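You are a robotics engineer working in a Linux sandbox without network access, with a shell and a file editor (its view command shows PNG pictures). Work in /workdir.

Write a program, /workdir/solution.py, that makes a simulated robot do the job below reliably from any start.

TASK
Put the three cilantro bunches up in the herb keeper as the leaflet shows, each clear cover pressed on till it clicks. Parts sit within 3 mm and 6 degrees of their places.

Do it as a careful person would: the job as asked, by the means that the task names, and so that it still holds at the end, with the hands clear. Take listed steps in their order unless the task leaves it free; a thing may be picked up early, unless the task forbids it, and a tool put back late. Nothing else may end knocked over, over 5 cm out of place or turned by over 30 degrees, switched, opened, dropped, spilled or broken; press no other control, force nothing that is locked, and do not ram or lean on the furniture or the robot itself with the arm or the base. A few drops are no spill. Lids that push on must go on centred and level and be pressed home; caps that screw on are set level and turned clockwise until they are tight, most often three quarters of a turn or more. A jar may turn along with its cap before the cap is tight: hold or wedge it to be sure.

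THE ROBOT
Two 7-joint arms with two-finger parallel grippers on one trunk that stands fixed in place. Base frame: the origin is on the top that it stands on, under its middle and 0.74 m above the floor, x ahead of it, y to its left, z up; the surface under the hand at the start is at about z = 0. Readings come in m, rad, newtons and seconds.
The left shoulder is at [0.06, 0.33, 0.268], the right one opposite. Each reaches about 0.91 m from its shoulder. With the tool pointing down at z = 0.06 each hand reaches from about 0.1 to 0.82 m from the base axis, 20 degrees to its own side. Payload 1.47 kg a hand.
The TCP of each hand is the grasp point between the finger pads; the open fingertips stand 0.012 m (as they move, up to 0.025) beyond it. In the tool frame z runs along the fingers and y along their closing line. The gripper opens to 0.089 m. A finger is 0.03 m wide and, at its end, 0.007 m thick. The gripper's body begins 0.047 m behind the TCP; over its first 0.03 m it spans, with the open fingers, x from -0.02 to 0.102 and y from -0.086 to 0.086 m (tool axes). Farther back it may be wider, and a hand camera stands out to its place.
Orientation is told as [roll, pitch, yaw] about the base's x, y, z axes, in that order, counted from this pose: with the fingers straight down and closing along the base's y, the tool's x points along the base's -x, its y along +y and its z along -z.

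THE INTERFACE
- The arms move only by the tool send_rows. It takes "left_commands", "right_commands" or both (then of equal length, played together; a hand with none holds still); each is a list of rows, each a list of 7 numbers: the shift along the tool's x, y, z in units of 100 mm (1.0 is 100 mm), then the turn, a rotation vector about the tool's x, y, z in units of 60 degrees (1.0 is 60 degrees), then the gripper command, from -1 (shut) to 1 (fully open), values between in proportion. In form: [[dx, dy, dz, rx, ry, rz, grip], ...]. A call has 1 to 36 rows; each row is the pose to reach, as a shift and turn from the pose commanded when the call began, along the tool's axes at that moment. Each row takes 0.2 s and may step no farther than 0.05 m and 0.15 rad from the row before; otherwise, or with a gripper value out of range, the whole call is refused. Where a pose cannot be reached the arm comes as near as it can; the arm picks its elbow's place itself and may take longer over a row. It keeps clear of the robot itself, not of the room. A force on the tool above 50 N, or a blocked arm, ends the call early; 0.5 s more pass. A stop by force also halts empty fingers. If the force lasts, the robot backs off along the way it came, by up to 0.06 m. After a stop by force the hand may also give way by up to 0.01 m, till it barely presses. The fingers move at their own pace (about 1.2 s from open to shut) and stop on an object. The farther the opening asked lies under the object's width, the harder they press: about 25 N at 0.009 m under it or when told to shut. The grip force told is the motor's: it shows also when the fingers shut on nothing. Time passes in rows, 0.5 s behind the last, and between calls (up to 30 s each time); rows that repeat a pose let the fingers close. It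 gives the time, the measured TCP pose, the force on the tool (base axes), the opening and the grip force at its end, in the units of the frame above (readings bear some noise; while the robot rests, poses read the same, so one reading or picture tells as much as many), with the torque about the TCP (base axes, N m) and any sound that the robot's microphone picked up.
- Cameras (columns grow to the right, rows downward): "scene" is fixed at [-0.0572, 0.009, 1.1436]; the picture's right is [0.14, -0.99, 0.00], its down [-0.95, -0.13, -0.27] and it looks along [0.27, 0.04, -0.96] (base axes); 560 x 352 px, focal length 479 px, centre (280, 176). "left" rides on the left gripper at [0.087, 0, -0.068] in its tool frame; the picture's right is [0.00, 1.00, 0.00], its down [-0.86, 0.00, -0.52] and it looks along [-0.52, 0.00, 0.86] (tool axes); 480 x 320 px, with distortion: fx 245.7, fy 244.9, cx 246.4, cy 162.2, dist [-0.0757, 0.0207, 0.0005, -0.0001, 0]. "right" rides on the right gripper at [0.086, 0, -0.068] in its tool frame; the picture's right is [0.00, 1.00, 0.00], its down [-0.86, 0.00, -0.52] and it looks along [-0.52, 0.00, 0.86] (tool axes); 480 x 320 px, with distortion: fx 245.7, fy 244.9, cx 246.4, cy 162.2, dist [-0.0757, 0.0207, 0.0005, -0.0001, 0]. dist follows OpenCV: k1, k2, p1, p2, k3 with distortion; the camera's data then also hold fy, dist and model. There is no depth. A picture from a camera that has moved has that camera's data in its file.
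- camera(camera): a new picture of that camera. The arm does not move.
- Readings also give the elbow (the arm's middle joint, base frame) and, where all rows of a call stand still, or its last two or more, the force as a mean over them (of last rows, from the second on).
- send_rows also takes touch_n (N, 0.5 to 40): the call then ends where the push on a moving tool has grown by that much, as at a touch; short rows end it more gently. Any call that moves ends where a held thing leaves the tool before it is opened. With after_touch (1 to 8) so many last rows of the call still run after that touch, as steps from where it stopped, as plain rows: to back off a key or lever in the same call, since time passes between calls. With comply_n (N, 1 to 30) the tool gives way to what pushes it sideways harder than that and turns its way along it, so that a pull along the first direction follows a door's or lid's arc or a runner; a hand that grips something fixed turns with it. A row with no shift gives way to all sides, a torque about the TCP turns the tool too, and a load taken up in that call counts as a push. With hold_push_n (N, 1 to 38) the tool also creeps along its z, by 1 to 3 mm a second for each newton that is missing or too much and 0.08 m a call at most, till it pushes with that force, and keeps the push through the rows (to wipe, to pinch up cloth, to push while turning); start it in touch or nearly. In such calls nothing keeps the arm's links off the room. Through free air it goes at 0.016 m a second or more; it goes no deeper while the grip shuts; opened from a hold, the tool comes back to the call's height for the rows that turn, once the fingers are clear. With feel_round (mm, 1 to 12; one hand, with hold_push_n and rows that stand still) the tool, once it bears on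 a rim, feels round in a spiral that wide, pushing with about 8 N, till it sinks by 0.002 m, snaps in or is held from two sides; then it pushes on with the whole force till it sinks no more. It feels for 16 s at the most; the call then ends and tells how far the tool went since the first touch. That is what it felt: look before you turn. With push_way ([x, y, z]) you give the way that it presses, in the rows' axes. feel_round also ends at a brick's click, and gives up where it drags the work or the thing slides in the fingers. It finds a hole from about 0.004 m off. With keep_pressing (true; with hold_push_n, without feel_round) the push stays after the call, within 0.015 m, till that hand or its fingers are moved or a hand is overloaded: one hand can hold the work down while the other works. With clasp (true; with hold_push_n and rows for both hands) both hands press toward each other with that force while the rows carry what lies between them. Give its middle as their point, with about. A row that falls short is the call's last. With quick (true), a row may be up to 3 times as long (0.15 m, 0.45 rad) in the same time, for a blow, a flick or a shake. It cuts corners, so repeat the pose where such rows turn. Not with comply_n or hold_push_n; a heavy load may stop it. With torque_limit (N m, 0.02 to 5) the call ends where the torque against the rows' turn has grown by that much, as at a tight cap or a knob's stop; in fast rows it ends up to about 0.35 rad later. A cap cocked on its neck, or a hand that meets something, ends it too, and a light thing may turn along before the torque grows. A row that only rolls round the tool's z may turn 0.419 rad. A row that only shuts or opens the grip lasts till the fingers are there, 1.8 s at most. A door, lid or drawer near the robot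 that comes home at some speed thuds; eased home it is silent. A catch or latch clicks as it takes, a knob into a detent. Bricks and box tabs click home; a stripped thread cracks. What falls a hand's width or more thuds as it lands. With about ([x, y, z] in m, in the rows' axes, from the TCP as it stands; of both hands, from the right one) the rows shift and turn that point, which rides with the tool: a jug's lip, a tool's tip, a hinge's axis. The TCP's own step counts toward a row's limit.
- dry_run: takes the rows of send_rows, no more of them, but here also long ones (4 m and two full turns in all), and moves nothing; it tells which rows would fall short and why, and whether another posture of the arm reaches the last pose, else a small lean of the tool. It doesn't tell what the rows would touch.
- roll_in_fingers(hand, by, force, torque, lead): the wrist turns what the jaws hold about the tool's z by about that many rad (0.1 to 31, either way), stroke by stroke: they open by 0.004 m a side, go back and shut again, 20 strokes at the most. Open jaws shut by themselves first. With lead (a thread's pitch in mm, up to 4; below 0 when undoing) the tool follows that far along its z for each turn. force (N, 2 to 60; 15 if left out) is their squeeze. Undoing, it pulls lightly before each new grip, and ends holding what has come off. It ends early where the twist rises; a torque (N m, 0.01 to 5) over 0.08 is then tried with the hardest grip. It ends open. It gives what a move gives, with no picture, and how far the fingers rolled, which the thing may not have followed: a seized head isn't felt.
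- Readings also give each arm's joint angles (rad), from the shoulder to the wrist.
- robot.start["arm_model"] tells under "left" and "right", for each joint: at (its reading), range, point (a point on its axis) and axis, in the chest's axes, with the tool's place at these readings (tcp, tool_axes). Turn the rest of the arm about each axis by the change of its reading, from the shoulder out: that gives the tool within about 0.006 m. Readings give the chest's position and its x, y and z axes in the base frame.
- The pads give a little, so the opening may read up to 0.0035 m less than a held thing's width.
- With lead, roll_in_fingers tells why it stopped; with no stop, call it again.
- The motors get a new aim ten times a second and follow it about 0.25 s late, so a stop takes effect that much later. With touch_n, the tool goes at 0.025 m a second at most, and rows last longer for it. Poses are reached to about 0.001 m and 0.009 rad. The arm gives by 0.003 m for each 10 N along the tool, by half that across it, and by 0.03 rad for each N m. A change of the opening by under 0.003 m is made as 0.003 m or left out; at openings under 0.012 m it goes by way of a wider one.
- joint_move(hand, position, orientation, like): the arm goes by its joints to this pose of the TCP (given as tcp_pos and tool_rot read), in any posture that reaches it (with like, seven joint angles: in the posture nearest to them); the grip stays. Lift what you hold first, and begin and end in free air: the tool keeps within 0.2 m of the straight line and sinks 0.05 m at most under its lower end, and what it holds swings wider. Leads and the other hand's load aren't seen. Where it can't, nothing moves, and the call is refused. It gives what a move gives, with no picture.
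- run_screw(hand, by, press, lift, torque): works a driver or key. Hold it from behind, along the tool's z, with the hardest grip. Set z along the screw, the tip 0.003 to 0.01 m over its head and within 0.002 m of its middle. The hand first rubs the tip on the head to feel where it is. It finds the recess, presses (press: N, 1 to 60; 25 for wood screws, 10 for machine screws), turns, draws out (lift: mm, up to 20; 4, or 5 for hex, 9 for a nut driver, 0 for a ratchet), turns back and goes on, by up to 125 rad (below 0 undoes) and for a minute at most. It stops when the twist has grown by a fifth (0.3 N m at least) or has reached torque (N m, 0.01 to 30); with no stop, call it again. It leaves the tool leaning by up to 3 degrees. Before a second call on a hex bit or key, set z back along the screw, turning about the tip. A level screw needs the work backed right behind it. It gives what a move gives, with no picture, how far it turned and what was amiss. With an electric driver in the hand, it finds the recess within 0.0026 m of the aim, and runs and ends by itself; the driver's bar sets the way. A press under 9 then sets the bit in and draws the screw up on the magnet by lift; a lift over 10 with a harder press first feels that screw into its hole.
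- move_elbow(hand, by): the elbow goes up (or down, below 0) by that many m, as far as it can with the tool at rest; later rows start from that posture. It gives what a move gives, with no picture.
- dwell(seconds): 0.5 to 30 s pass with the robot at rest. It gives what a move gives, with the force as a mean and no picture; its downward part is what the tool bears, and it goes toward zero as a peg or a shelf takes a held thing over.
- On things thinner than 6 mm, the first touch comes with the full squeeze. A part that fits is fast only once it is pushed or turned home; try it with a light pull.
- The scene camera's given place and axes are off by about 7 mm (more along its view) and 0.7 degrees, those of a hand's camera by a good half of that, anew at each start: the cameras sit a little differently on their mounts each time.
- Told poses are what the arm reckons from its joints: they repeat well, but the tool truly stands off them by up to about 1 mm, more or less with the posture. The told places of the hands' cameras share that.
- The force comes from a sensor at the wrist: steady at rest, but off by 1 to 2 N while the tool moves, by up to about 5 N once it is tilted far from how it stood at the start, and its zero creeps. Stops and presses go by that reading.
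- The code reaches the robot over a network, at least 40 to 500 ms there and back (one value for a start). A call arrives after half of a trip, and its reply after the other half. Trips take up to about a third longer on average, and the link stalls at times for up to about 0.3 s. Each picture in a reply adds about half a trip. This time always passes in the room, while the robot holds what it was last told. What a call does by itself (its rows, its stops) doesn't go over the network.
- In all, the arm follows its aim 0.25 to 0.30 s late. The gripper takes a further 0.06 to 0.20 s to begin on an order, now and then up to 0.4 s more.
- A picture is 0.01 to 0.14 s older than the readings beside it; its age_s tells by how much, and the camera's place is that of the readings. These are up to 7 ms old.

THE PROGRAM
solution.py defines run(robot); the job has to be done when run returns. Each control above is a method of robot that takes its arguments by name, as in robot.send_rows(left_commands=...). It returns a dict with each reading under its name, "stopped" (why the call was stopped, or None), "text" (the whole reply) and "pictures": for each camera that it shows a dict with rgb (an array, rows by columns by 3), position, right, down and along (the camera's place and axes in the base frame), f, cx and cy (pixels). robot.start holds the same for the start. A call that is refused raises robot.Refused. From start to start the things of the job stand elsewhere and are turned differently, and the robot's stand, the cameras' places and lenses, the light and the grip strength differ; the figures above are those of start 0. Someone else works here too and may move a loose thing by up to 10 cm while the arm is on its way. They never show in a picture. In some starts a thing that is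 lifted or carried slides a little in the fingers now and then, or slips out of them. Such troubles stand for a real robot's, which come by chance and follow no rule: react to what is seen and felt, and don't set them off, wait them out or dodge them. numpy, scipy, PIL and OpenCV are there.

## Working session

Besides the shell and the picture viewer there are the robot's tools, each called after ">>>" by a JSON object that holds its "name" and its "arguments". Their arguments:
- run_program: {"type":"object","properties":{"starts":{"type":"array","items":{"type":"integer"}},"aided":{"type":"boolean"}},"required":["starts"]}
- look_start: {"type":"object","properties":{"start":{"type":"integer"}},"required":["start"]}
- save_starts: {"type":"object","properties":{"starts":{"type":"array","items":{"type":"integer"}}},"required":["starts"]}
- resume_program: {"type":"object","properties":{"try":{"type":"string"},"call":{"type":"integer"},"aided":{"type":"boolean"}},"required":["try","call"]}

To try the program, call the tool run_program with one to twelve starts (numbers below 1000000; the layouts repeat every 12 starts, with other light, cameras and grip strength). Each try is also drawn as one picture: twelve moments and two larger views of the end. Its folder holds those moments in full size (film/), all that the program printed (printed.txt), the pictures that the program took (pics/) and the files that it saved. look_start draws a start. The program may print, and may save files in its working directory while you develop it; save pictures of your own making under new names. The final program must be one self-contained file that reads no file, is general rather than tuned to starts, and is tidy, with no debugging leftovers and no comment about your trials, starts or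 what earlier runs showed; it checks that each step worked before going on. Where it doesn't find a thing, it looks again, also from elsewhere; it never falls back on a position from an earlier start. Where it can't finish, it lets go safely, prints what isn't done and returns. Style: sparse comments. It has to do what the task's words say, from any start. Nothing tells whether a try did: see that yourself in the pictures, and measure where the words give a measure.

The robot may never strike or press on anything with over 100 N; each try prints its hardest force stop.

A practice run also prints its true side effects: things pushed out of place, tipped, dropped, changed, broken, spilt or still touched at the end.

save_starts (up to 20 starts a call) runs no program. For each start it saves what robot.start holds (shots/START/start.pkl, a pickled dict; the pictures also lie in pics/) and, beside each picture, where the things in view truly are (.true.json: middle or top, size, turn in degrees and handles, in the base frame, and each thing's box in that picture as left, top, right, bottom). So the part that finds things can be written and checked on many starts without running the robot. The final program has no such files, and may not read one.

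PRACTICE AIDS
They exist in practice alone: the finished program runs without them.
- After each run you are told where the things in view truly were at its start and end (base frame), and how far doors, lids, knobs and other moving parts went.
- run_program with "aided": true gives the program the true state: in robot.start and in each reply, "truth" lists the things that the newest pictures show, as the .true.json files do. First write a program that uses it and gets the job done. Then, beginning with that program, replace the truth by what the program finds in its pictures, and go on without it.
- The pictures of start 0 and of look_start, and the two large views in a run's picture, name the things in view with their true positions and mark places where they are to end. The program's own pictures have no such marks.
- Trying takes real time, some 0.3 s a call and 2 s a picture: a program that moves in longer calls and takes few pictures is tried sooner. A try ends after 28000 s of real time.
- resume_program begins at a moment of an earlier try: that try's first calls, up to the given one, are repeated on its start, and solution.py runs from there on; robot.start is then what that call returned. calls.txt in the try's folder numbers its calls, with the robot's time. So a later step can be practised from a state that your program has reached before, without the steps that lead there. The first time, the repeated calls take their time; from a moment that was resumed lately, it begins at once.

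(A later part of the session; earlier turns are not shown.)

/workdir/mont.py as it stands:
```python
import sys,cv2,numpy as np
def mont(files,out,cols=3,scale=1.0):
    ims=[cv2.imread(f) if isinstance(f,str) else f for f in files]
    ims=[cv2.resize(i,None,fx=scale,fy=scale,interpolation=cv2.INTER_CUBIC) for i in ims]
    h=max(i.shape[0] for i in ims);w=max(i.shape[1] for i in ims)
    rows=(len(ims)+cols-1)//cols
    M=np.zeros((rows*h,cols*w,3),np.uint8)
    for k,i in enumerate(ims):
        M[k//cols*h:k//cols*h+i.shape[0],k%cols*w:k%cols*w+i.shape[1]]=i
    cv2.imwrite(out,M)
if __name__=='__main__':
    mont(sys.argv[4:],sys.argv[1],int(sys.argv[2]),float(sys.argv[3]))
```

View /workdir/v/a.png

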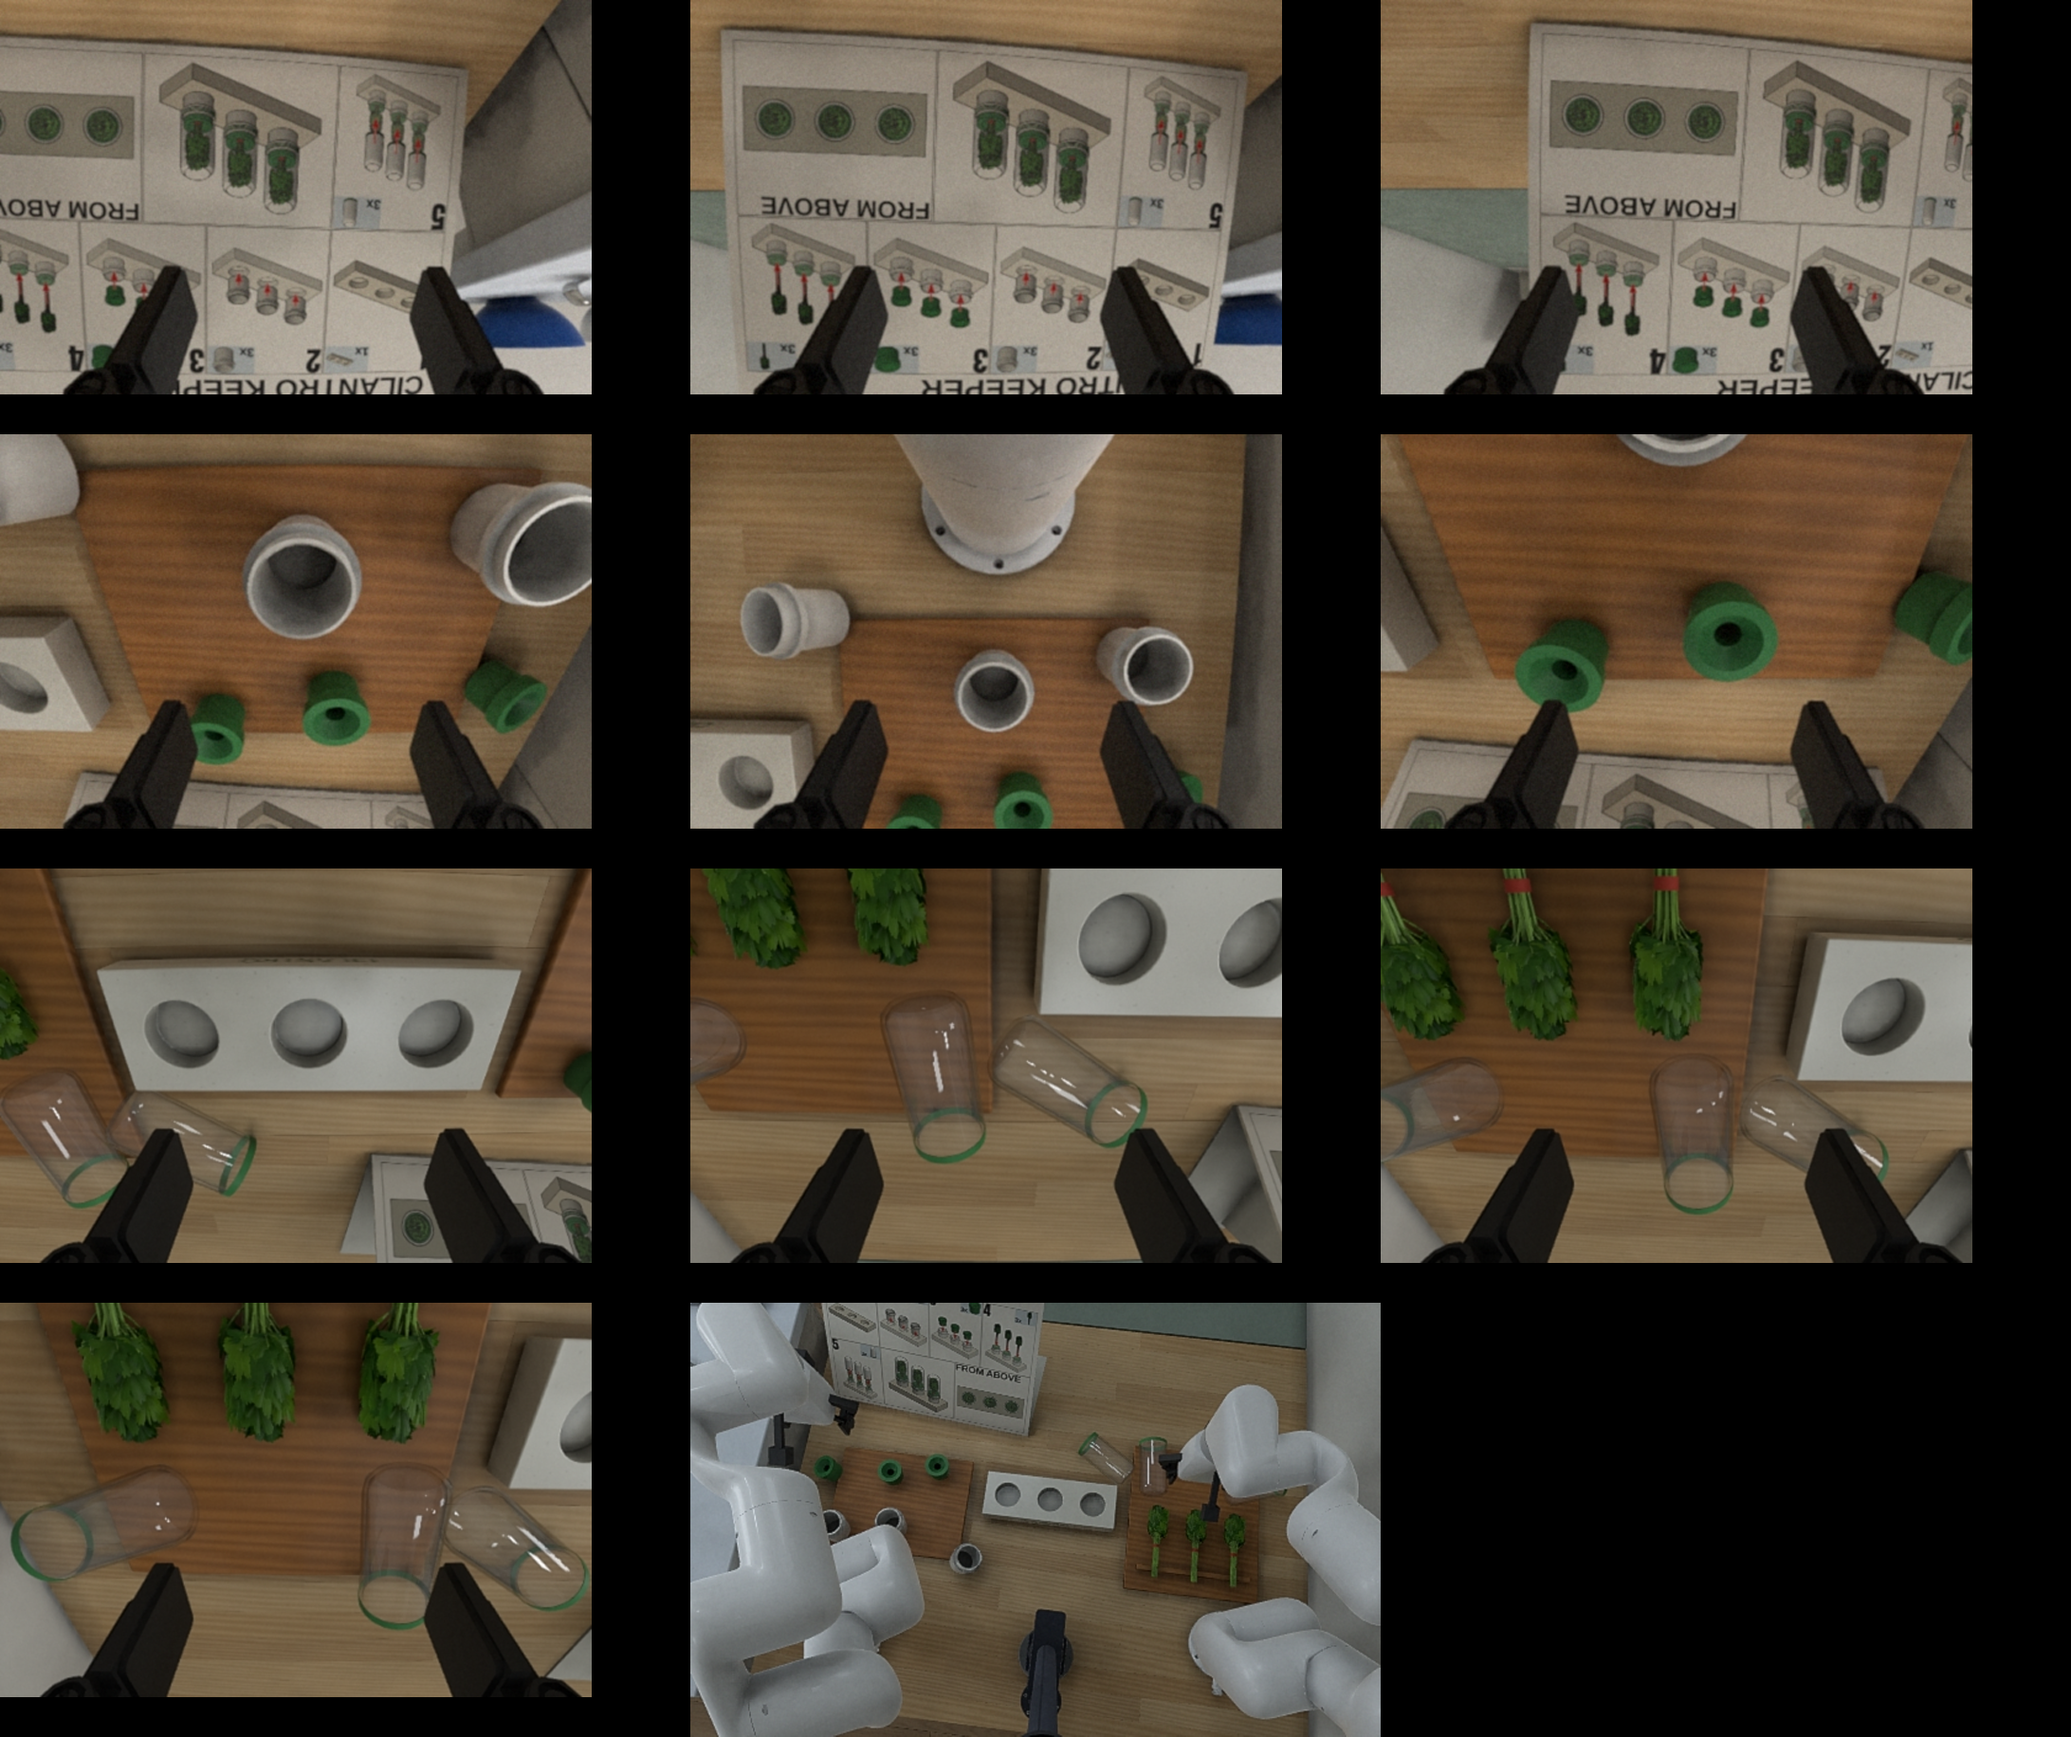

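View /workdir/runs/003_start0/film.png

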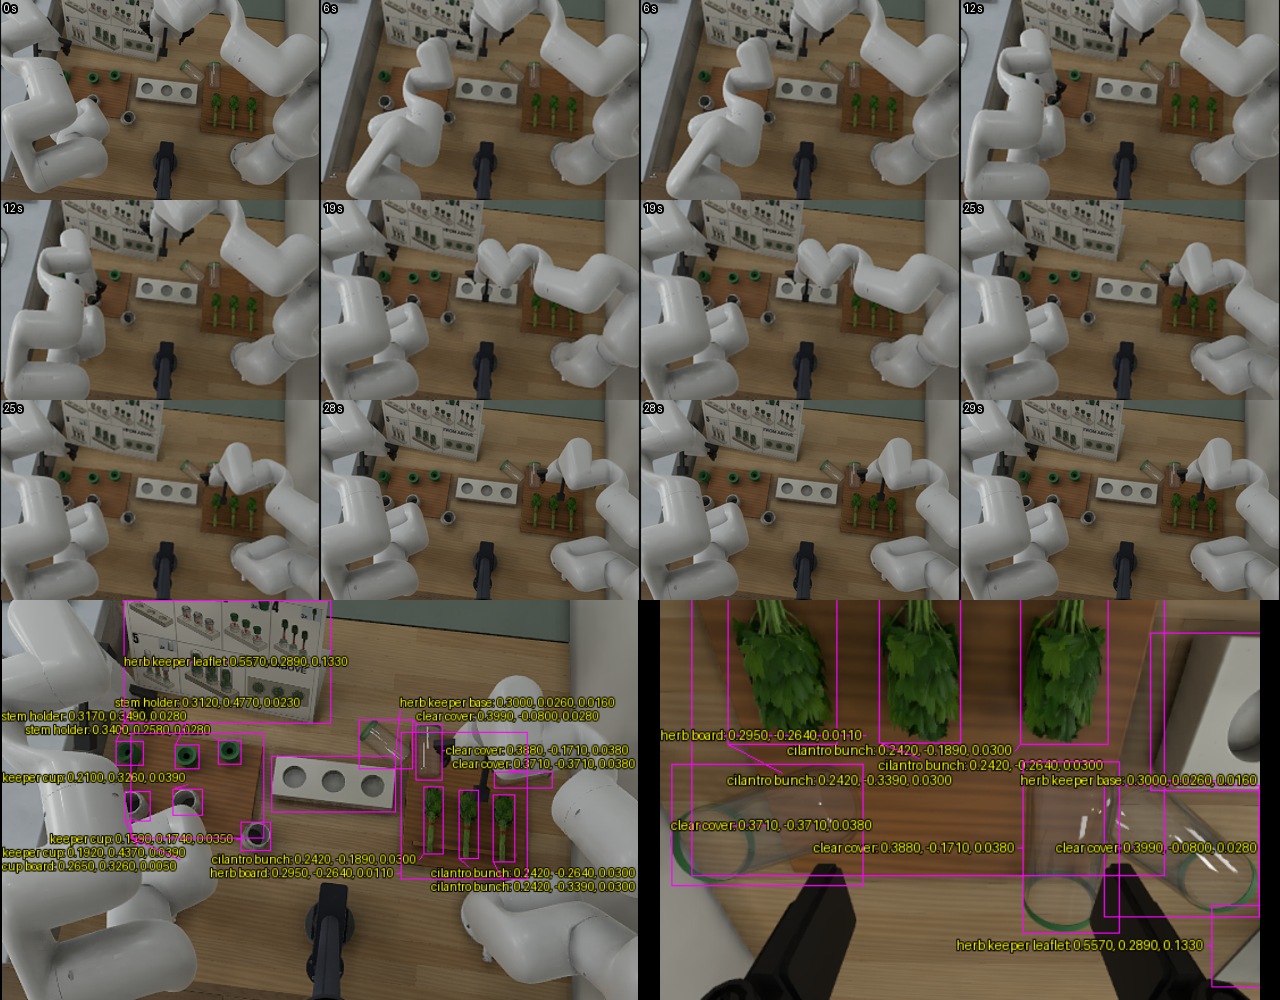

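```bash
cd /workdir; python3 -c "
import cv2
a=cv2.imread('runs/003_start0/pics/004_left.png')[::-1,::-1]
cv2.imwrite('v/a.png',cv2.resize(a,None,fx=3.5,fy=3.5,interpolation=cv2.INTER_CUBIC))
"
```

```text
(no output)
```

View /workdir/v/a.png

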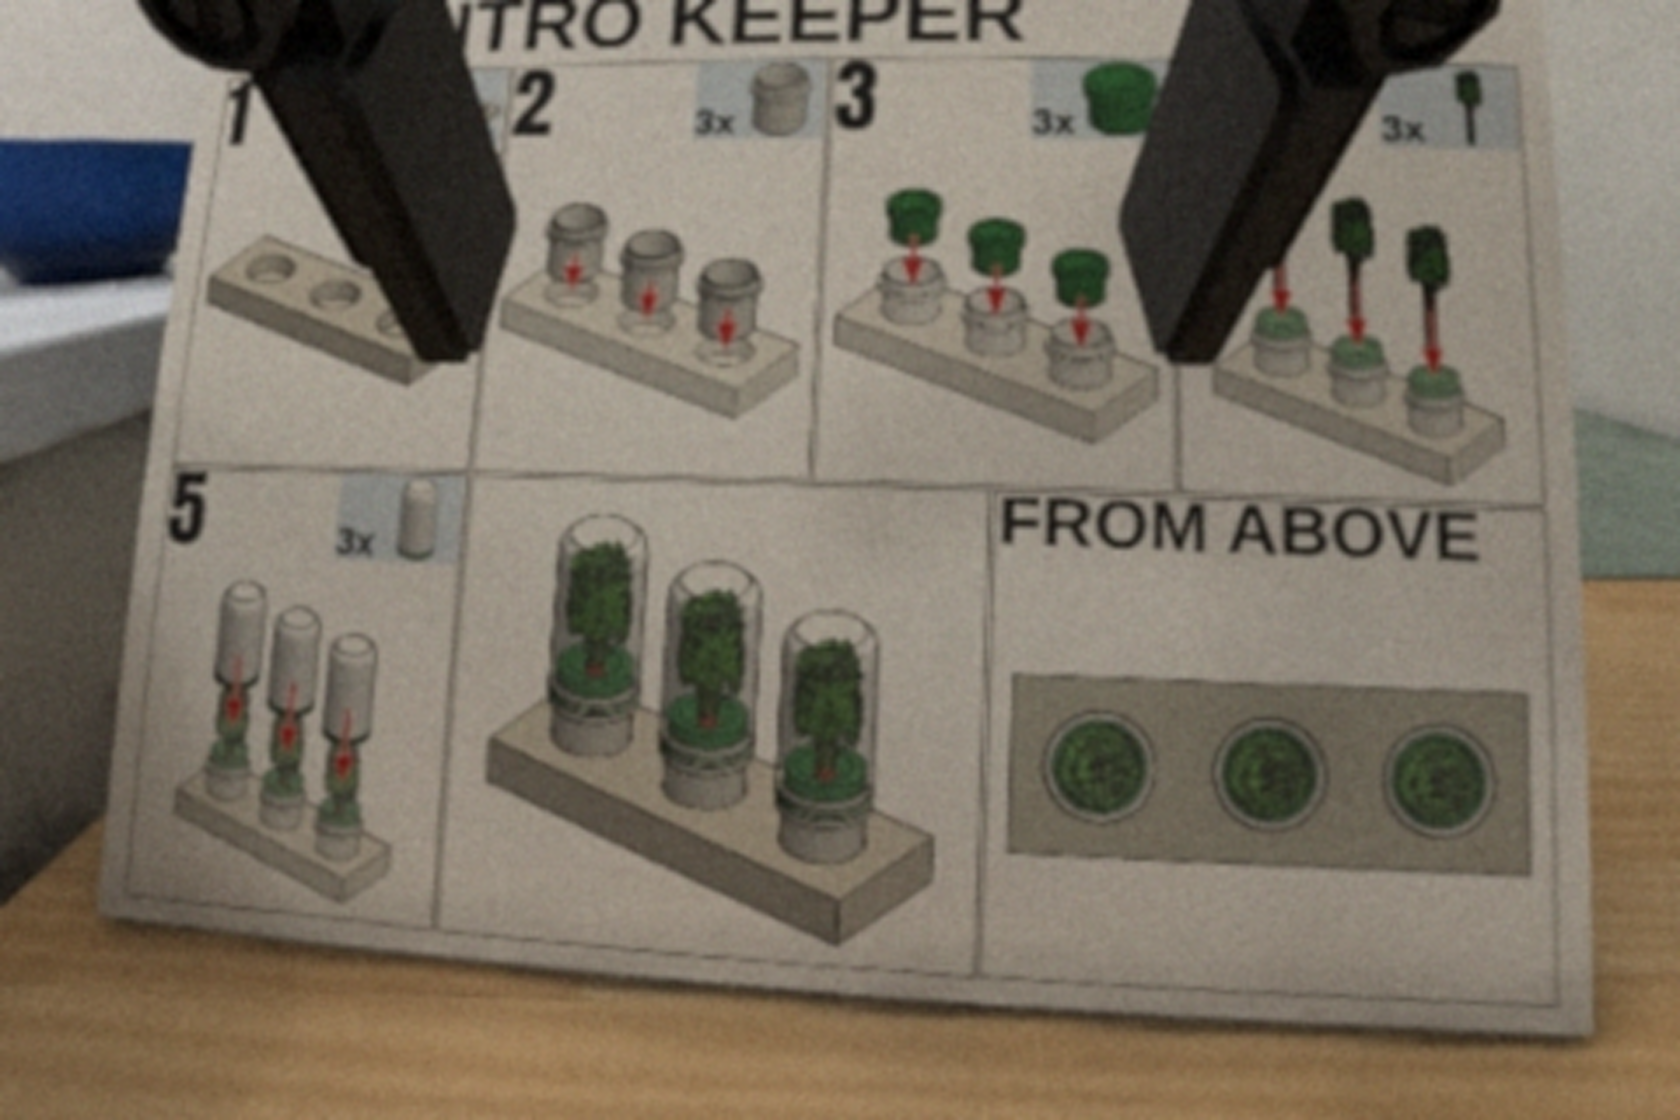

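```bash
cd /workdir
python3 -c "
import json,pickle,numpy as np
S=set()
for s in range(12):
    for c in ['scene','left','right']:
        for t in json.load(open(f'shots/{s}/pics/000_{c}.true.json'))['things']: S.add((t['name'],tuple(t['size'])))
    d=pickle.load(open(f'shots/{s}/start.pkl','rb'))
    print(s,[ (c,{k:(np.round(v,3).tolist() if k!='model' else v) for k,v in d['pictures'][c].items() if k in('f','fy','cx','cy','dist','model')},d['pictures'][c]['rgb'].shape) for c in ('scene','left')])
print(S)
"
cat > rect.py <<'E'
import numpy as np,cv2,pickle
from mont import mont
def proj(c,P):
    d=P-np.array(c['position']);x=d@np.array(c['right']);y=d@np.array(c['down']);z=d@np.array(c['along'])
    z=np.maximum(z,1e-3);x=x/z;y=y/z
    if 'dist' in c:
        k1,k2,p1,p2,k3=c['dist'];r2=x*x+y*y;f=1+k1*r2+k2*r2**2+k3*r2**3
        x,y=x*f+2*p1*x*y+p2*(r2+2*x*x),y*f+p1*(r2+2*y*y)+2*p2*x*y
    return np.stack([c['f']*x+c['cx'],c.get('fy',c['f'])*y+c['cy']],-1)
if __name__=='__main__':
    import json
    ims=[]
    for s in (0,1,2,4,5,10):
        d=pickle.load(open(f'shots/{s}/start.pkl','rb'));c=d['pictures']['scene']
        b=[t for t in json.load(open(f'shots/{s}/pics/000_scene.true.json'))['things'] if t['name']=='herb keeper base'][0]['centre']
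        X,Y=np.meshgrid(b[0]+0.5-np.arange(500)*0.002,b[1]+0.8-np.arange(800)*0.002,indexing='ij')
        uv=proj(c,np.stack([X,Y,0*X],-1)).astype(np.float32)
        im=cv2.remap(c['rgb'][...,::-1].copy(),uv[...,0]-.5,uv[...,1]-.5,cv2.INTER_LINEAR)
        im[::50,::4]=(0,255,255);im[::4,::50]=(0,255,255)
        ims.append(im)
    mont(ims,'v/a.png',2,1)
E
python3 rect.py
```

```text
0 [('scene', {'f': 478.6, 'cx': 280.0, 'cy': 176.0}, (352, 560, 3)), ('left', {'f': 245.7, 'cx': 246.4, 'cy': 162.2, 'fy': 244.9, 'dist': [-0.076, 0.021, 0.0, -0.0, 0.0], 'model': 'radial'}, (320, 480, 3))]
1 [('scene', {'f': 437.4, 'cx': 280.0, 'cy': 176.0}, (352, 560, 3)), ('left', {'f': 245.7, 'cx': 246.4, 'cy': 162.2, 'fy': 244.9, 'dist': [-0.076, 0.021, 0.0, -0.0, 0.0], 'model': 'radial'}, (320, 480, 3))]
2 [('scene', {'f': 444.5, 'cx': 280.0, 'cy': 176.0}, (352, 560, 3)), ('left', {'f': 245.7, 'cx': 246.4, 'cy': 162.2, 'fy': 244.9, 'dist': [-0.076, 0.021, 0.0, -0.0, 0.0], 'model': 'radial'}, (320, 480, 3))]
3 [('scene', {'f': 483.6, 'cx': 280.0, 'cy': 176.0}, (352, 560, 3)), ('left', {'f': 245.7, 'cx': 246.4, 'cy': 162.2, 'fy': 244.9, 'dist': [-0.076, 0.021, 0.0, -0.0, 0.0], 'model': 'radial'}, (320, 480, 3))]
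4 [('scene', {'f': 483.6, 'cx': 280.0, 'cy': 176.0}, (352, 560, 3)), ('left', {'f': 245.7, 'cx': 246.4, 'cy': 162.2, 'fy': 244.9, 'dist': [-0.076, 0.021, 0.0, -0.0, 0.0], 'model': 'radial'}, (320, 480, 3))]
5 [('scene', {'f': 483.6, 'cx': 280.0, 'cy': 176.0}, (352, 560, 3)), ('left', {'f': 245.7, 'cx': 246.4, 'cy': 162.2, 'fy': 244.9, 'dist': [-0.076, 0.021, 0.0, -0.0, 0.0], 'model': 'radial'}, (320, 480, 3))]
6 [('scene', {'f': 483.6, 'cx': 280.0, 'cy': 176.0}, (352, 560, 3)), ('left', {'f': 245.7, 'cx': 246.4, 'cy': 162.2, 'fy': 244.9, 'dist': [-0.076, 0.021, 0.0, -0.0, 0.0], 'model': 'radial'}, (320, 480, 3))]
7 [('scene', {'f': 429.2, 'cx': 280.0, 'cy': 176.0}, (352, 560, 3)), ('left', {'f': 245.7, 'cx': 246.4, 'cy': 162.2, 'fy': 244.9, 'dist': [-0.076, 0.021, 0.0, -0.0, 0.0], 'model': 'radial'}, (320, 480, 3))]
8 [('scene', {'f': 421.8, 'cx': 280.0, 'cy': 176.0}, (352, 560, 3)), ('left', {'f': 245.7, 'cx': 246.4, 'cy': 162.2, 'fy': 244.9, 'dist': [-0.076, 0.021, 0.0, -0.0, 0.0], 'model': 'radial'}, (320, 480, 3))]
9 [('scene', {'f': 483.6, 'cx': 280.0, 'cy': 176.0}, (352, 560, 3)), ('left', {'f': 245.7, 'cx': 246.4, 'cy': 162.2, 'fy': 244.9, 'dist': [-0.076, 0.021, 0.0, -0.0, 0.0], 'model': 'radial'}, (320, 480, 3))]
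10 [('scene', {'f': 240.0, 'cx': 280.0, 'cy': 176.0}, (352, 560, 3)), ('left', {'f': 245.7, 'cx': 246.4, 'cy': 162.2, 'fy': 244.9, 'dist': [-0.076, 0.021, 0.0, -0.0, 0.0], 'model': 'radial'}, (320, 480, 3))]
11 [('scene', {'f': 483.6, 'cx': 280.0, 'cy': 176.0}, (352, 560, 3)), ('left', {'f': 245.7, 'cx': 246.4, 'cy': 162.2, 'fy': 244.9, 'dist': [-0.076, 0.021, 0.0, -0.0, 0.0], 'model': 'radial'}, (320, 480, 3))]
{('herb keeper leaflet', (0.42, 0.193, 0.265)), ('cup board', (0.27, 0.21, 0.01)), ('stem holder', (0.047, 0.047, 0.036)), ('glass lid', (0.32, 0.257, 0.081)), ('herb board', (0.26, 0.3, 0.022)), ('herb keeper base', (0.26, 0.09, 0.032)), ('clear cover', (0.056, 0.056, 0.112)), ('keeper cup', (0.056, 0.056, 0.058)), ('cilantro bunch', (0.041, 0.039, 0.144))}
```

View /workdir/v/a.png

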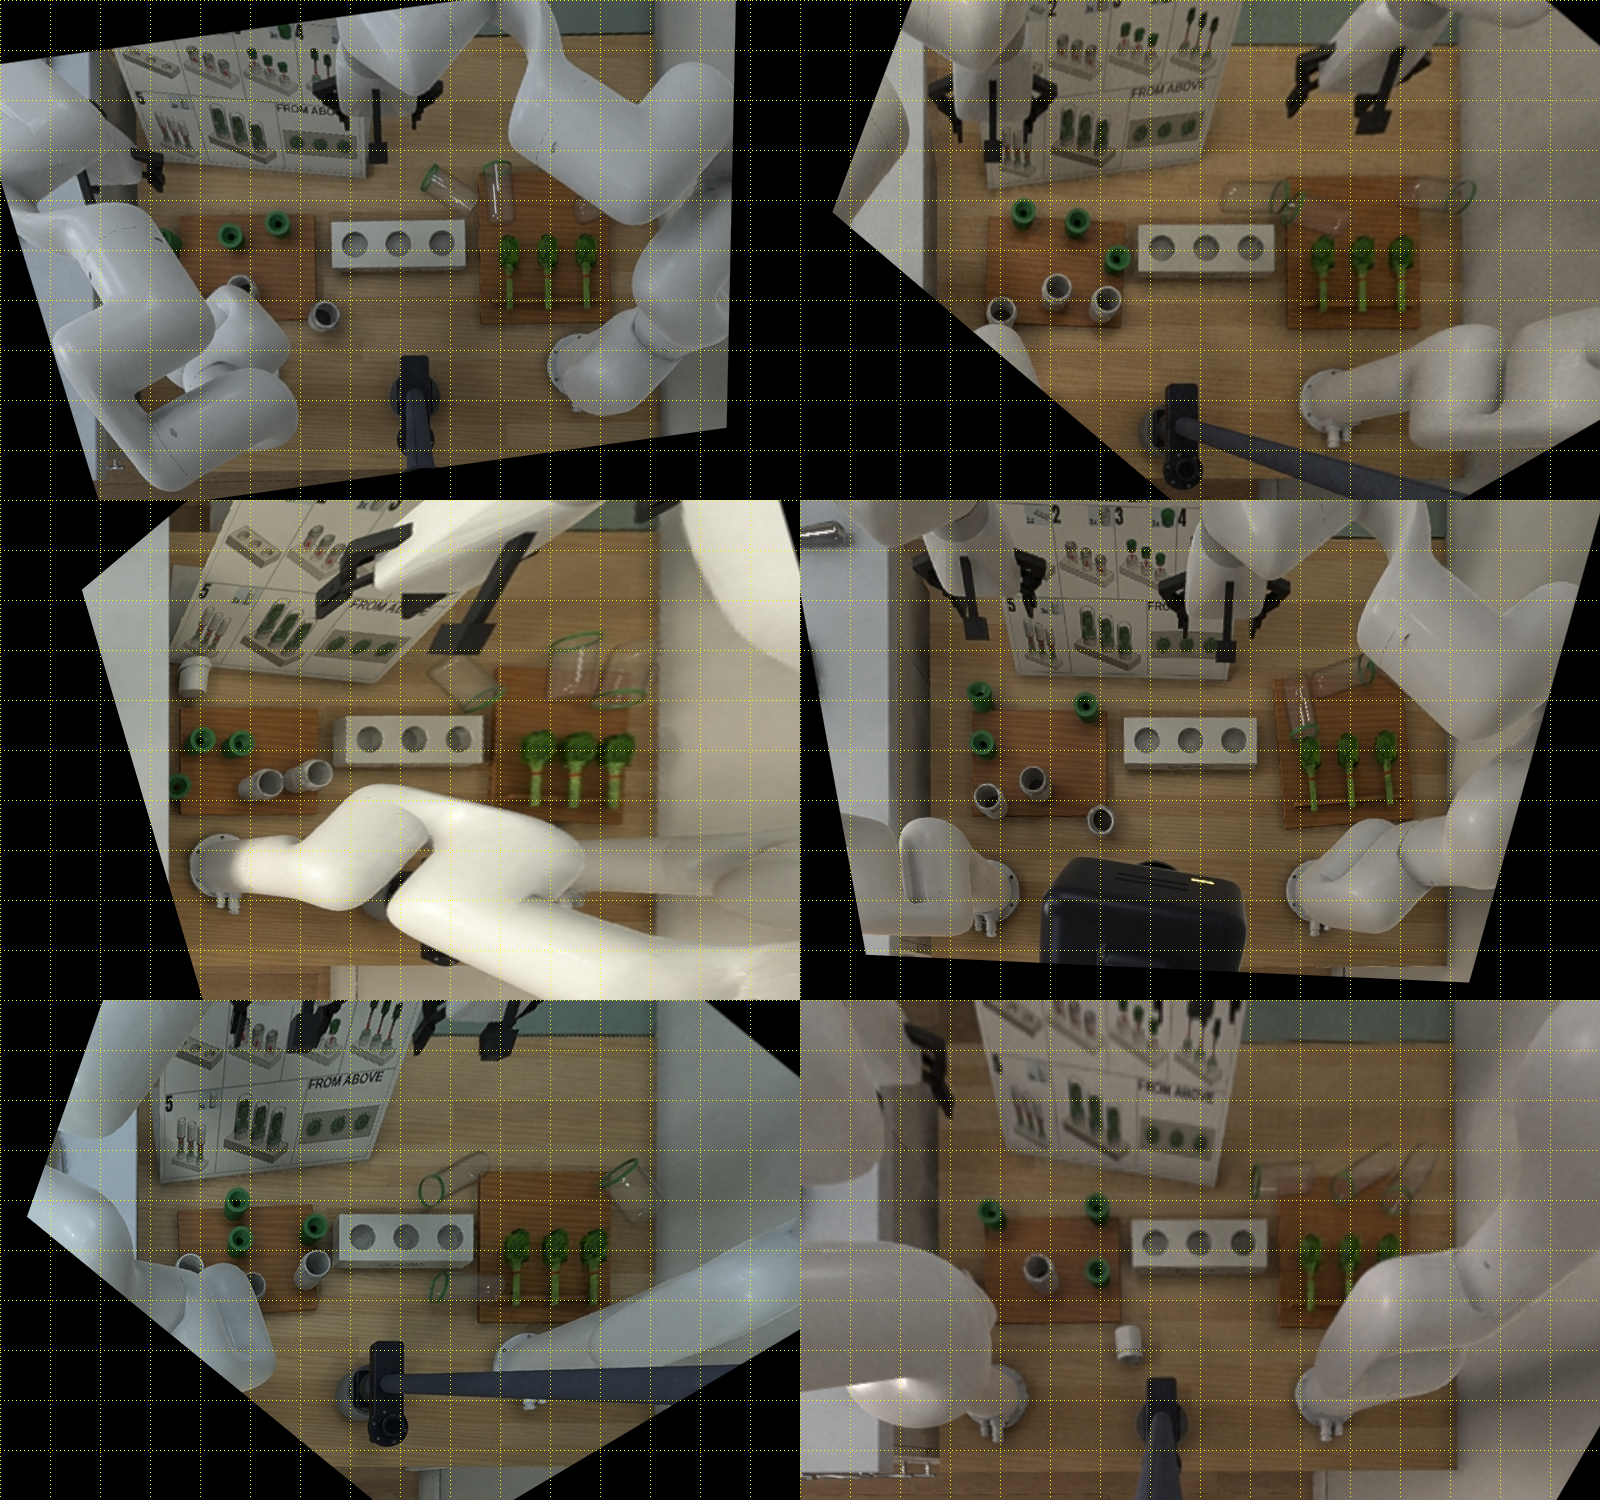

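```bash
cd /workdir; cat > k0.py <<'E'
import pickle,numpy as np
from scipy.spatial.transform import Rotation as Rot
np.set_printoptions(precision=4,suppress=True,linewidth=150)
for s in (0,1):
  d=pickle.load(open(f'shots/{s}/start.pkl','rb'))
  for side in ('left','right'):
    m=d['arm_model'][side];P=np.array(m['point']);A=np.array(m['axis']);t=np.array(m['tcp']);T=np.array(m['tool_axes']).T
    for j in range(7):
        R=Rot.from_rotvec(-A[j]/np.linalg.norm(A[j])*m['at'][j]).as_matrix();c=P[j].copy()
        P[j+1:]=(P[j+1:]-c)@R.T+c;A[j+1:]=A[j+1:]@R.T;t=R@(t-c)+c;T=R@T
    print(side);print(np.c_[P,A]);print(t,T.round(3).tolist())
E
python3 k0.py
```

```text
left
[[ 0.06    0.33    0.      0.      0.     -1.    ]
 [ 0.06    0.33    0.      0.      1.      0.    ]
 [ 0.0601  0.33    0.293  -0.0001  0.0001 -1.    ]
 [ 0.1126  0.3299  0.293  -0.      1.     -0.    ]
 [ 0.035   0.33    0.6355 -0.0001  0.     -1.    ]
 [ 0.035   0.33    0.6355 -0.0002  1.     -0.0001]
 [-0.0409  0.33    0.7325 -0.0002 -0.     -1.    ]]
[-0.0408  0.3299  0.8823] [[-1.0, 0.0, 0.0], [-0.0, -1.0, 0.0], [0.0, 0.0, 1.0]]
right
[[ 0.06   -0.33    0.      0.      0.      1.    ]
 [ 0.06   -0.33    0.     -0.0001  1.      0.    ]
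 [ 0.06   -0.33    0.2931  0.     -0.      1.    ]
 [ 0.1125 -0.33    0.293  -0.0001  1.      0.    ]
 [ 0.035  -0.33    0.6355 -0.     -0.      1.    ]
 [ 0.035  -0.33    0.6355 -0.0002  1.      0.    ]
 [-0.0411 -0.33    0.7325 -0.0001 -0.      1.    ]]
[-0.0412 -0.3299  0.8823] [[-1.0, 0.0, -0.0], [-0.0, -1.0, -0.0], [-0.0, -0.0, 1.0]]
left
[[ 0.06    0.33    0.      0.      0.     -1.    ]
 [ 0.06    0.33    0.     -0.0001  1.      0.    ]
 [ 0.06    0.33    0.293  -0.0001  0.     -1.    ]
 [ 0.1126  0.33    0.293  -0.0001  1.     -0.    ]
 [ 0.0352  0.33    0.6356 -0.     -0.     -1.    ]
 [ 0.0352  0.33    0.6356 -0.0001  1.     -0.    ]
 [-0.0408  0.33    0.7325  0.     -0.     -1.    ]]
[-0.0408  0.3301  0.8823] [[-1.0, 0.0, -0.0], [-0.0, -1.0, 0.0], [-0.0, 0.0, 1.0]]
right
[[ 0.06   -0.33    0.      0.      0.      1.    ]
 [ 0.06   -0.33    0.      0.      1.      0.    ]
 [ 0.06   -0.33    0.2931 -0.0001 -0.      1.0001]
 [ 0.1125 -0.33    0.2931  0.      1.     -0.    ]
 [ 0.035  -0.33    0.6357  0.      0.      1.    ]
 [ 0.035  -0.33    0.6357 -0.      1.0001 -0.    ]
 [-0.0409 -0.33    0.7327 -0.      0.0001  1.    ]]
[-0.0409 -0.33    0.8825] [[-1.0, 0.0, -0.0], [-0.0, -1.0, 0.0], [-0.0, 0.0, 1.0]]
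```

```bash
cd /workdir; cat > kin0.py <<'E'
import numpy as np
PT=np.array([[0,0,0],[0,0,0],[0,0,.293],[.0525,0,.293],[-.025,0,.6355],[-.025,0,.6355],[-.101,0,.7325]])
TCP=np.array([-.101,0,.8823]);TR=np.diag([-1.,-1,1])
SH={'left':np.array([.06,.33,.268]),'right':np.array([.06,-.33,.268])}
SG={'left':np.array([-1,1,-1,1,-1,1,-1.]),'right':np.ones(7)}
def rz(a):
    c,s=np.cos(a),np.sin(a);return np.array([[c,-s,0],[s,c,0],[0,0,1]])
def ry(a):
    c,s=np.cos(a),np.sin(a);return np.array([[c,0,s],[0,1,0],[-s,0,c]])
def frames(side,q):
    q=np.array(q)*SG[side];R=np.eye(3);o=SH[side].copy();out=[];prev=np.zeros(3)
    for j in range(7):
        o=o+R@(PT[j]-prev);prev=PT[j];R=R@(rz if j%2==0 else ry)(q[j]);out.append((o,R))
    out.append((o+R@(TCP-prev),R@TR));return out
E
cat > ov.py <<'E'
import pickle,cv2,sys,numpy as np
from kin0 import *
from rect import proj
from mont import mont
# (frame, x,y,z, r)
S=[(0,0,0,-.09,.055),(0,0,.05,-.05,.05),(0,0,.07,0,.05),
(1,0,-.015,0,.052),(1,0,0,.06,.05),(1,0,0,.12,.05),(1,0,0,.17,.047),
(2,0,0,-.08,.047),(2,.025,-.035,-.04,.045),(2,.0525,-.06,0,.045),
(3,0,.01,0,.047),(3,-.04,0,.035,.045),(3,-.0775,0,.07,.045),(3,-.0775,0,.12,.043),(3,-.0775,0,.16,.043),
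(4,0,0,-.15,.042),(4,0,.03,-.10,.035),(4,0,.055,-.05,.03),(4,0,.055,0,.035),
(5,0,0,0,.042),(5,-.076,0,-.0,.042),(5,-.076,0,.05,.042),(7,0,0,-.14,.04),(7,0,0,-.09,.045)]
ims=[]
for s in map(int,sys.argv[1:]):
    d=pickle.load(open(f'shots/{s}/start.pkl','rb'));c=d['pictures']['scene']
    K=1.8;im=cv2.resize(c['rgb'][...,::-1].copy(),None,fx=K,fy=K,interpolation=cv2.INTER_CUBIC)
    for side in('left','right'):
        F=frames(side,d[side+'_joint angles'])
        for f,x,y,z,r in S:
            p=F[f][0]+F[f][1]@[x,y,z];v=p-c['position'];D=np.linalg.norm(v);v/=D
            a=np.cross(v,[1,0,0]);a/=np.linalg.norm(a);b=np.cross(v,a);t=np.linspace(0,6.283,30)[:,None]
            uv=proj(c,p+r*(np.cos(t)*a+np.sin(t)*b))*K
            col=[(255,0,0),(0,160,0),(0,0,255),(255,0,255),(0,200,255),(255,255,0),(0,0,0),(0,0,0)][f]
            cv2.polylines(im,[uv.astype(np.int32)],True,col,1)
    ims.append(im)
mont(ims,'v/a.png',2,1)
E
python3 ov.py 0 2 3 7 9 10
```

```text
(no output)
```

View /workdir/v/a.png

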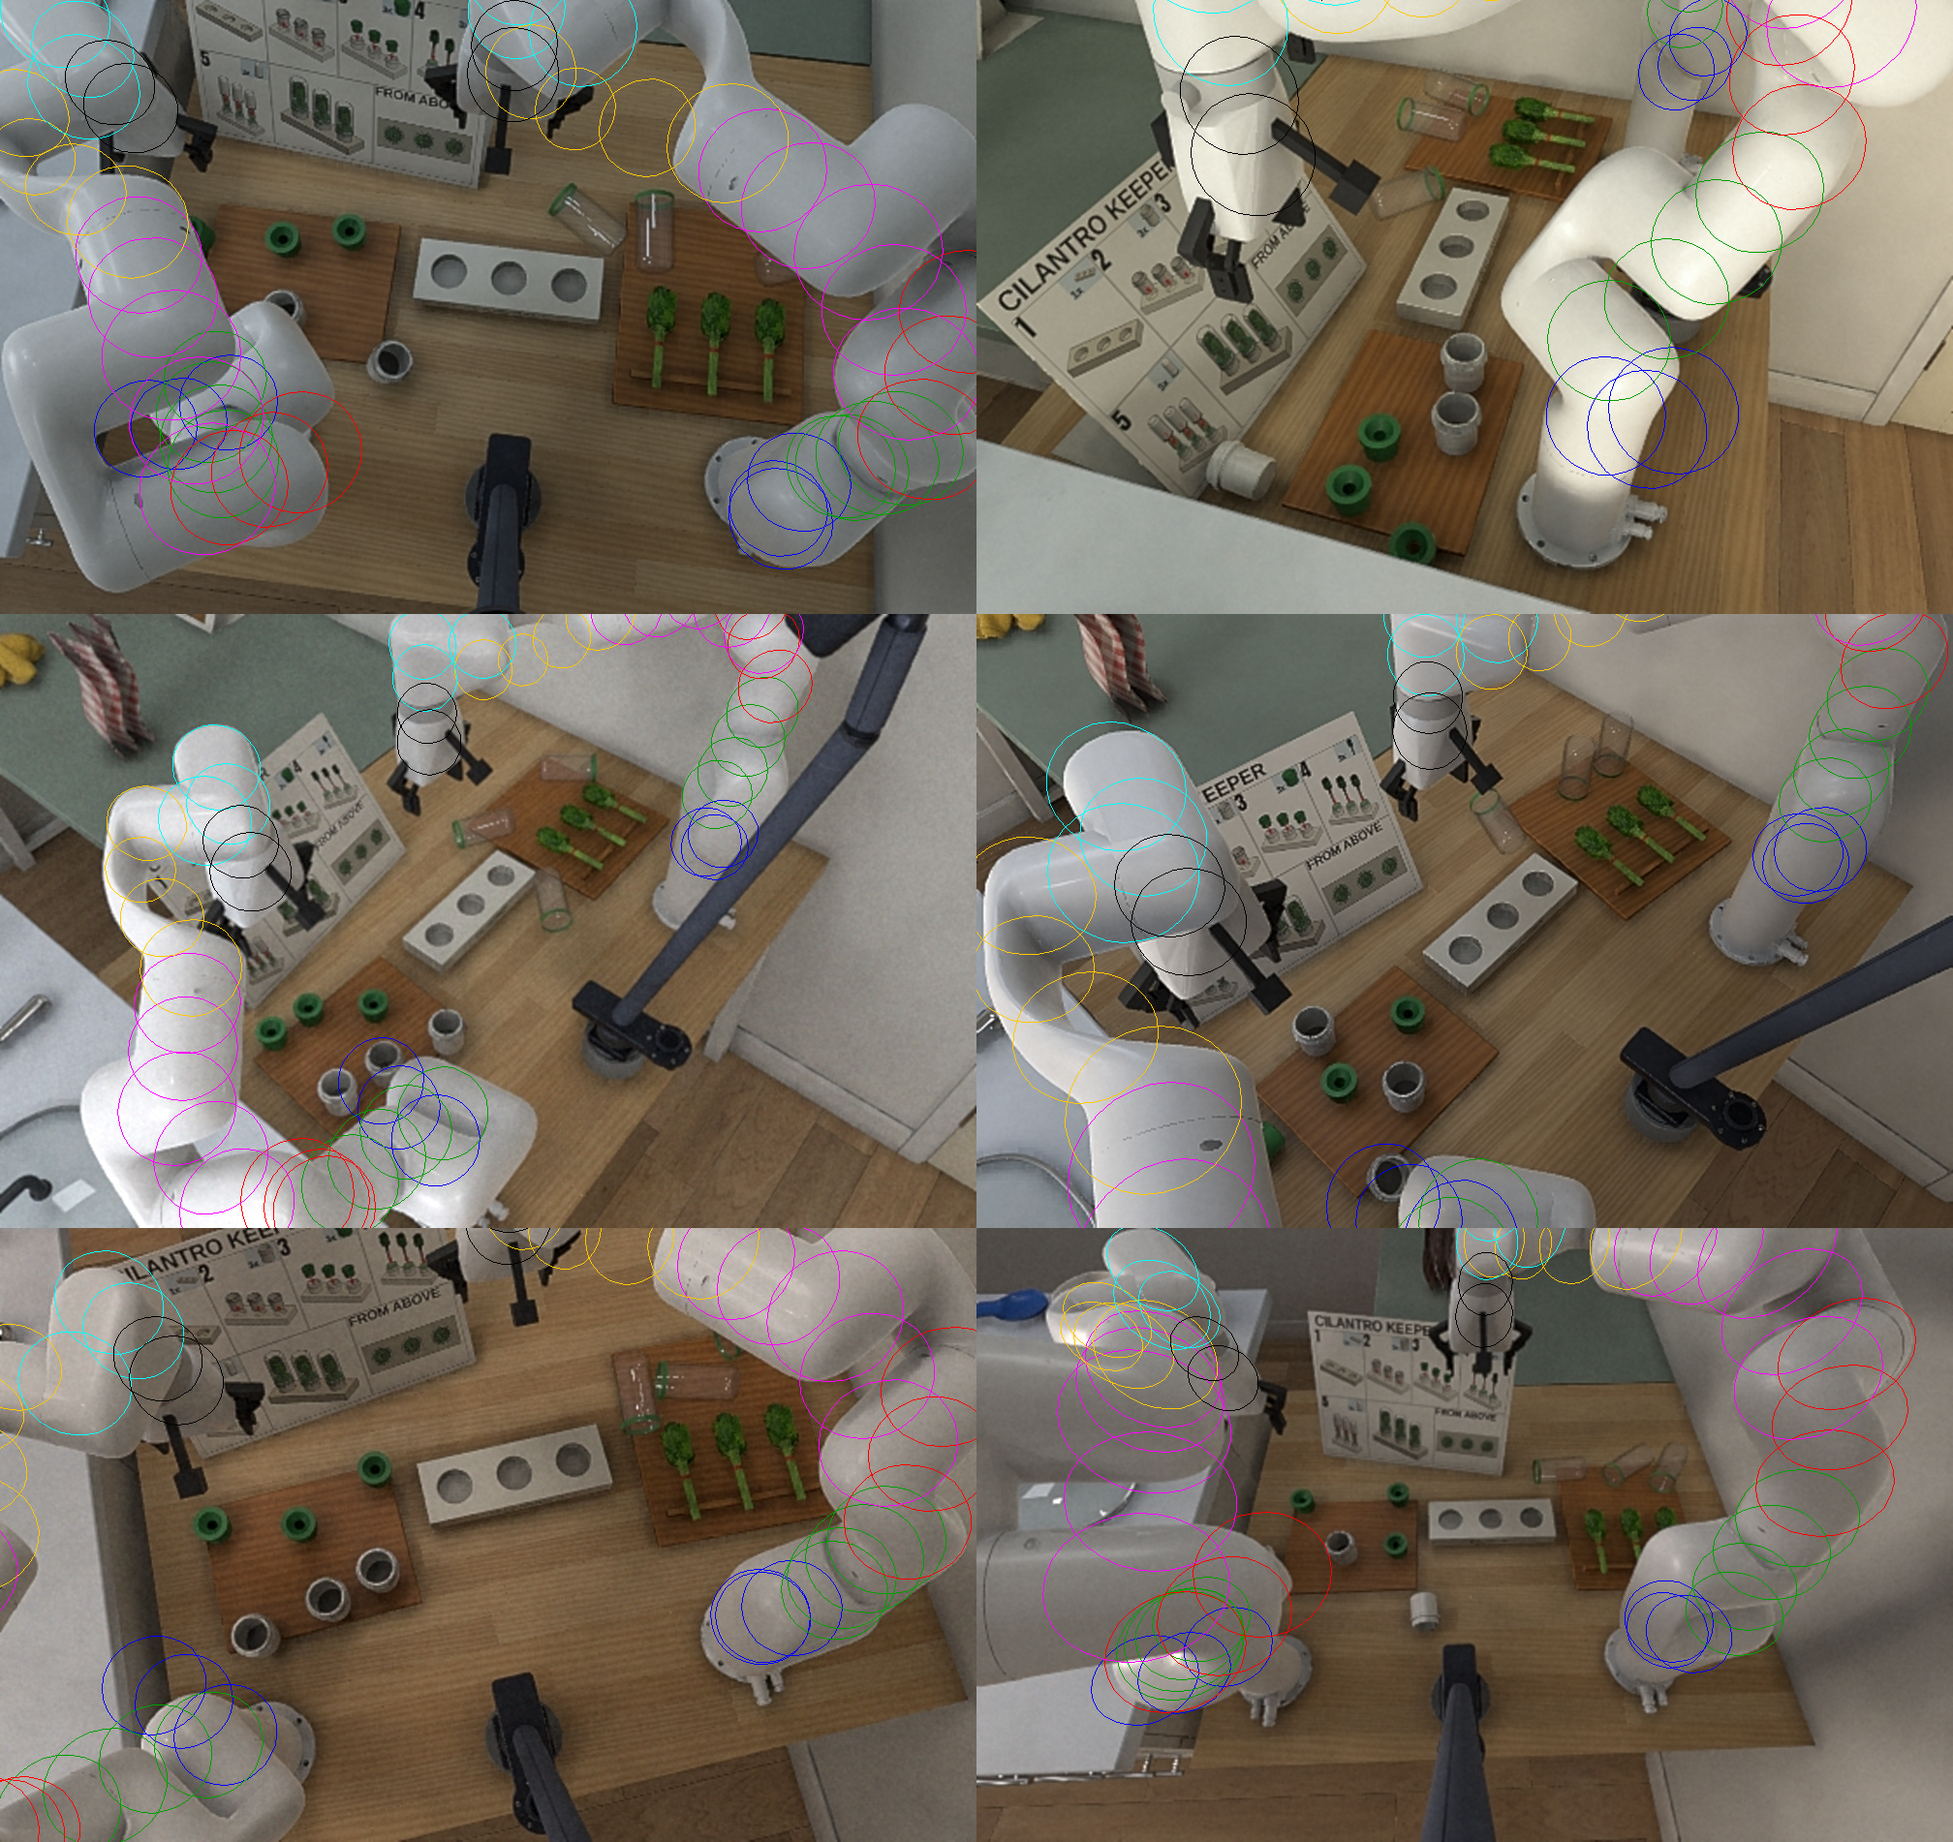

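```bash
cd /workdir; cat > ov.py <<'E'
import pickle,cv2,sys,numpy as np
from kin0 import *
from rect import proj
from mont import mont
C=[(0,(0,0,-.26),(0,0,-.10),.047),(0,(0,0,-.10),(0,-.02,0),.047),(0,(0,-.02,0),(0,.07,0),.05),
(1,(0,.07,0),(0,.07,.125),.047),(1,(0,.07,.125),(0,-.0,.125),.047),(1,(0,0,.115),(0,0,.19),.046),
(2,(0,0,-.1),(.0525,.015,0),.046),(2,(.0525,.015,0),(.0525,-.06,0),.046),
(3,(0,-.065,0),(-.0775,-.065,.075),.043),(3,(-.0775,-.06,.075),(-.0775,0,.075),.043),(3,(-.0775,0,.075),(-.0775,0,.19),.042),
(4,(0,0,-.16),(0,-.06,-.08),.03),(4,(0,-.06,-.08),(0,-.06,0),.036),
(5,(0,-.05,0),(0,.015,0),.04),(5,(-.076,0,-.02),(-.076,0,.09),.04),(7,(0,0,-.14),(0,0,-.085),.04)]
def draw(im,c,side,q,K):
    F=frames(side,q);m=np.array([1,-1 if side=='left' else 1,1])
    for f,p0,p1,r in C:
        U=[]
        for p in (p0,p1):
            p=F[f][0]+F[f][1]@(m*p);v=p-c['position'];D=np.linalg.norm(v);v/=D
            a=np.cross(v,[1,0,0]);a/=np.linalg.norm(a);b=np.cross(v,a);t=np.linspace(0,6.283,30)[:,None]
            U.append(proj(c,p+r*(np.cos(t)*a+np.sin(t)*b))*K)
        col=[(255,0,0),(0,160,0),(0,0,255),(255,0,255),(0,200,255),(255,255,0),(0,0,0),(0,0,0)][f]
        cv2.polylines(im,[cv2.convexHull(np.vstack(U).astype(np.int32))],True,col,1)
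if __name__=='__main__':
  ims=[]
  for s in map(int,sys.argv[1:]):
    d=pickle.load(open(f'shots/{s}/start.pkl','rb'));c=d['pictures']['scene']
    K=1.6;im=cv2.resize(c['rgb'][...,::-1].copy(),None,fx=K,fy=K,interpolation=cv2.INTER_CUBIC)
    for side in('left','right'): draw(im,c,side,d[side+'_joint angles'],K)
    ims.append(im)
  mont(ims,'v/a.png',2,1)
E
python3 ov.py 0 2 3 11
```

```text
(no output)
```

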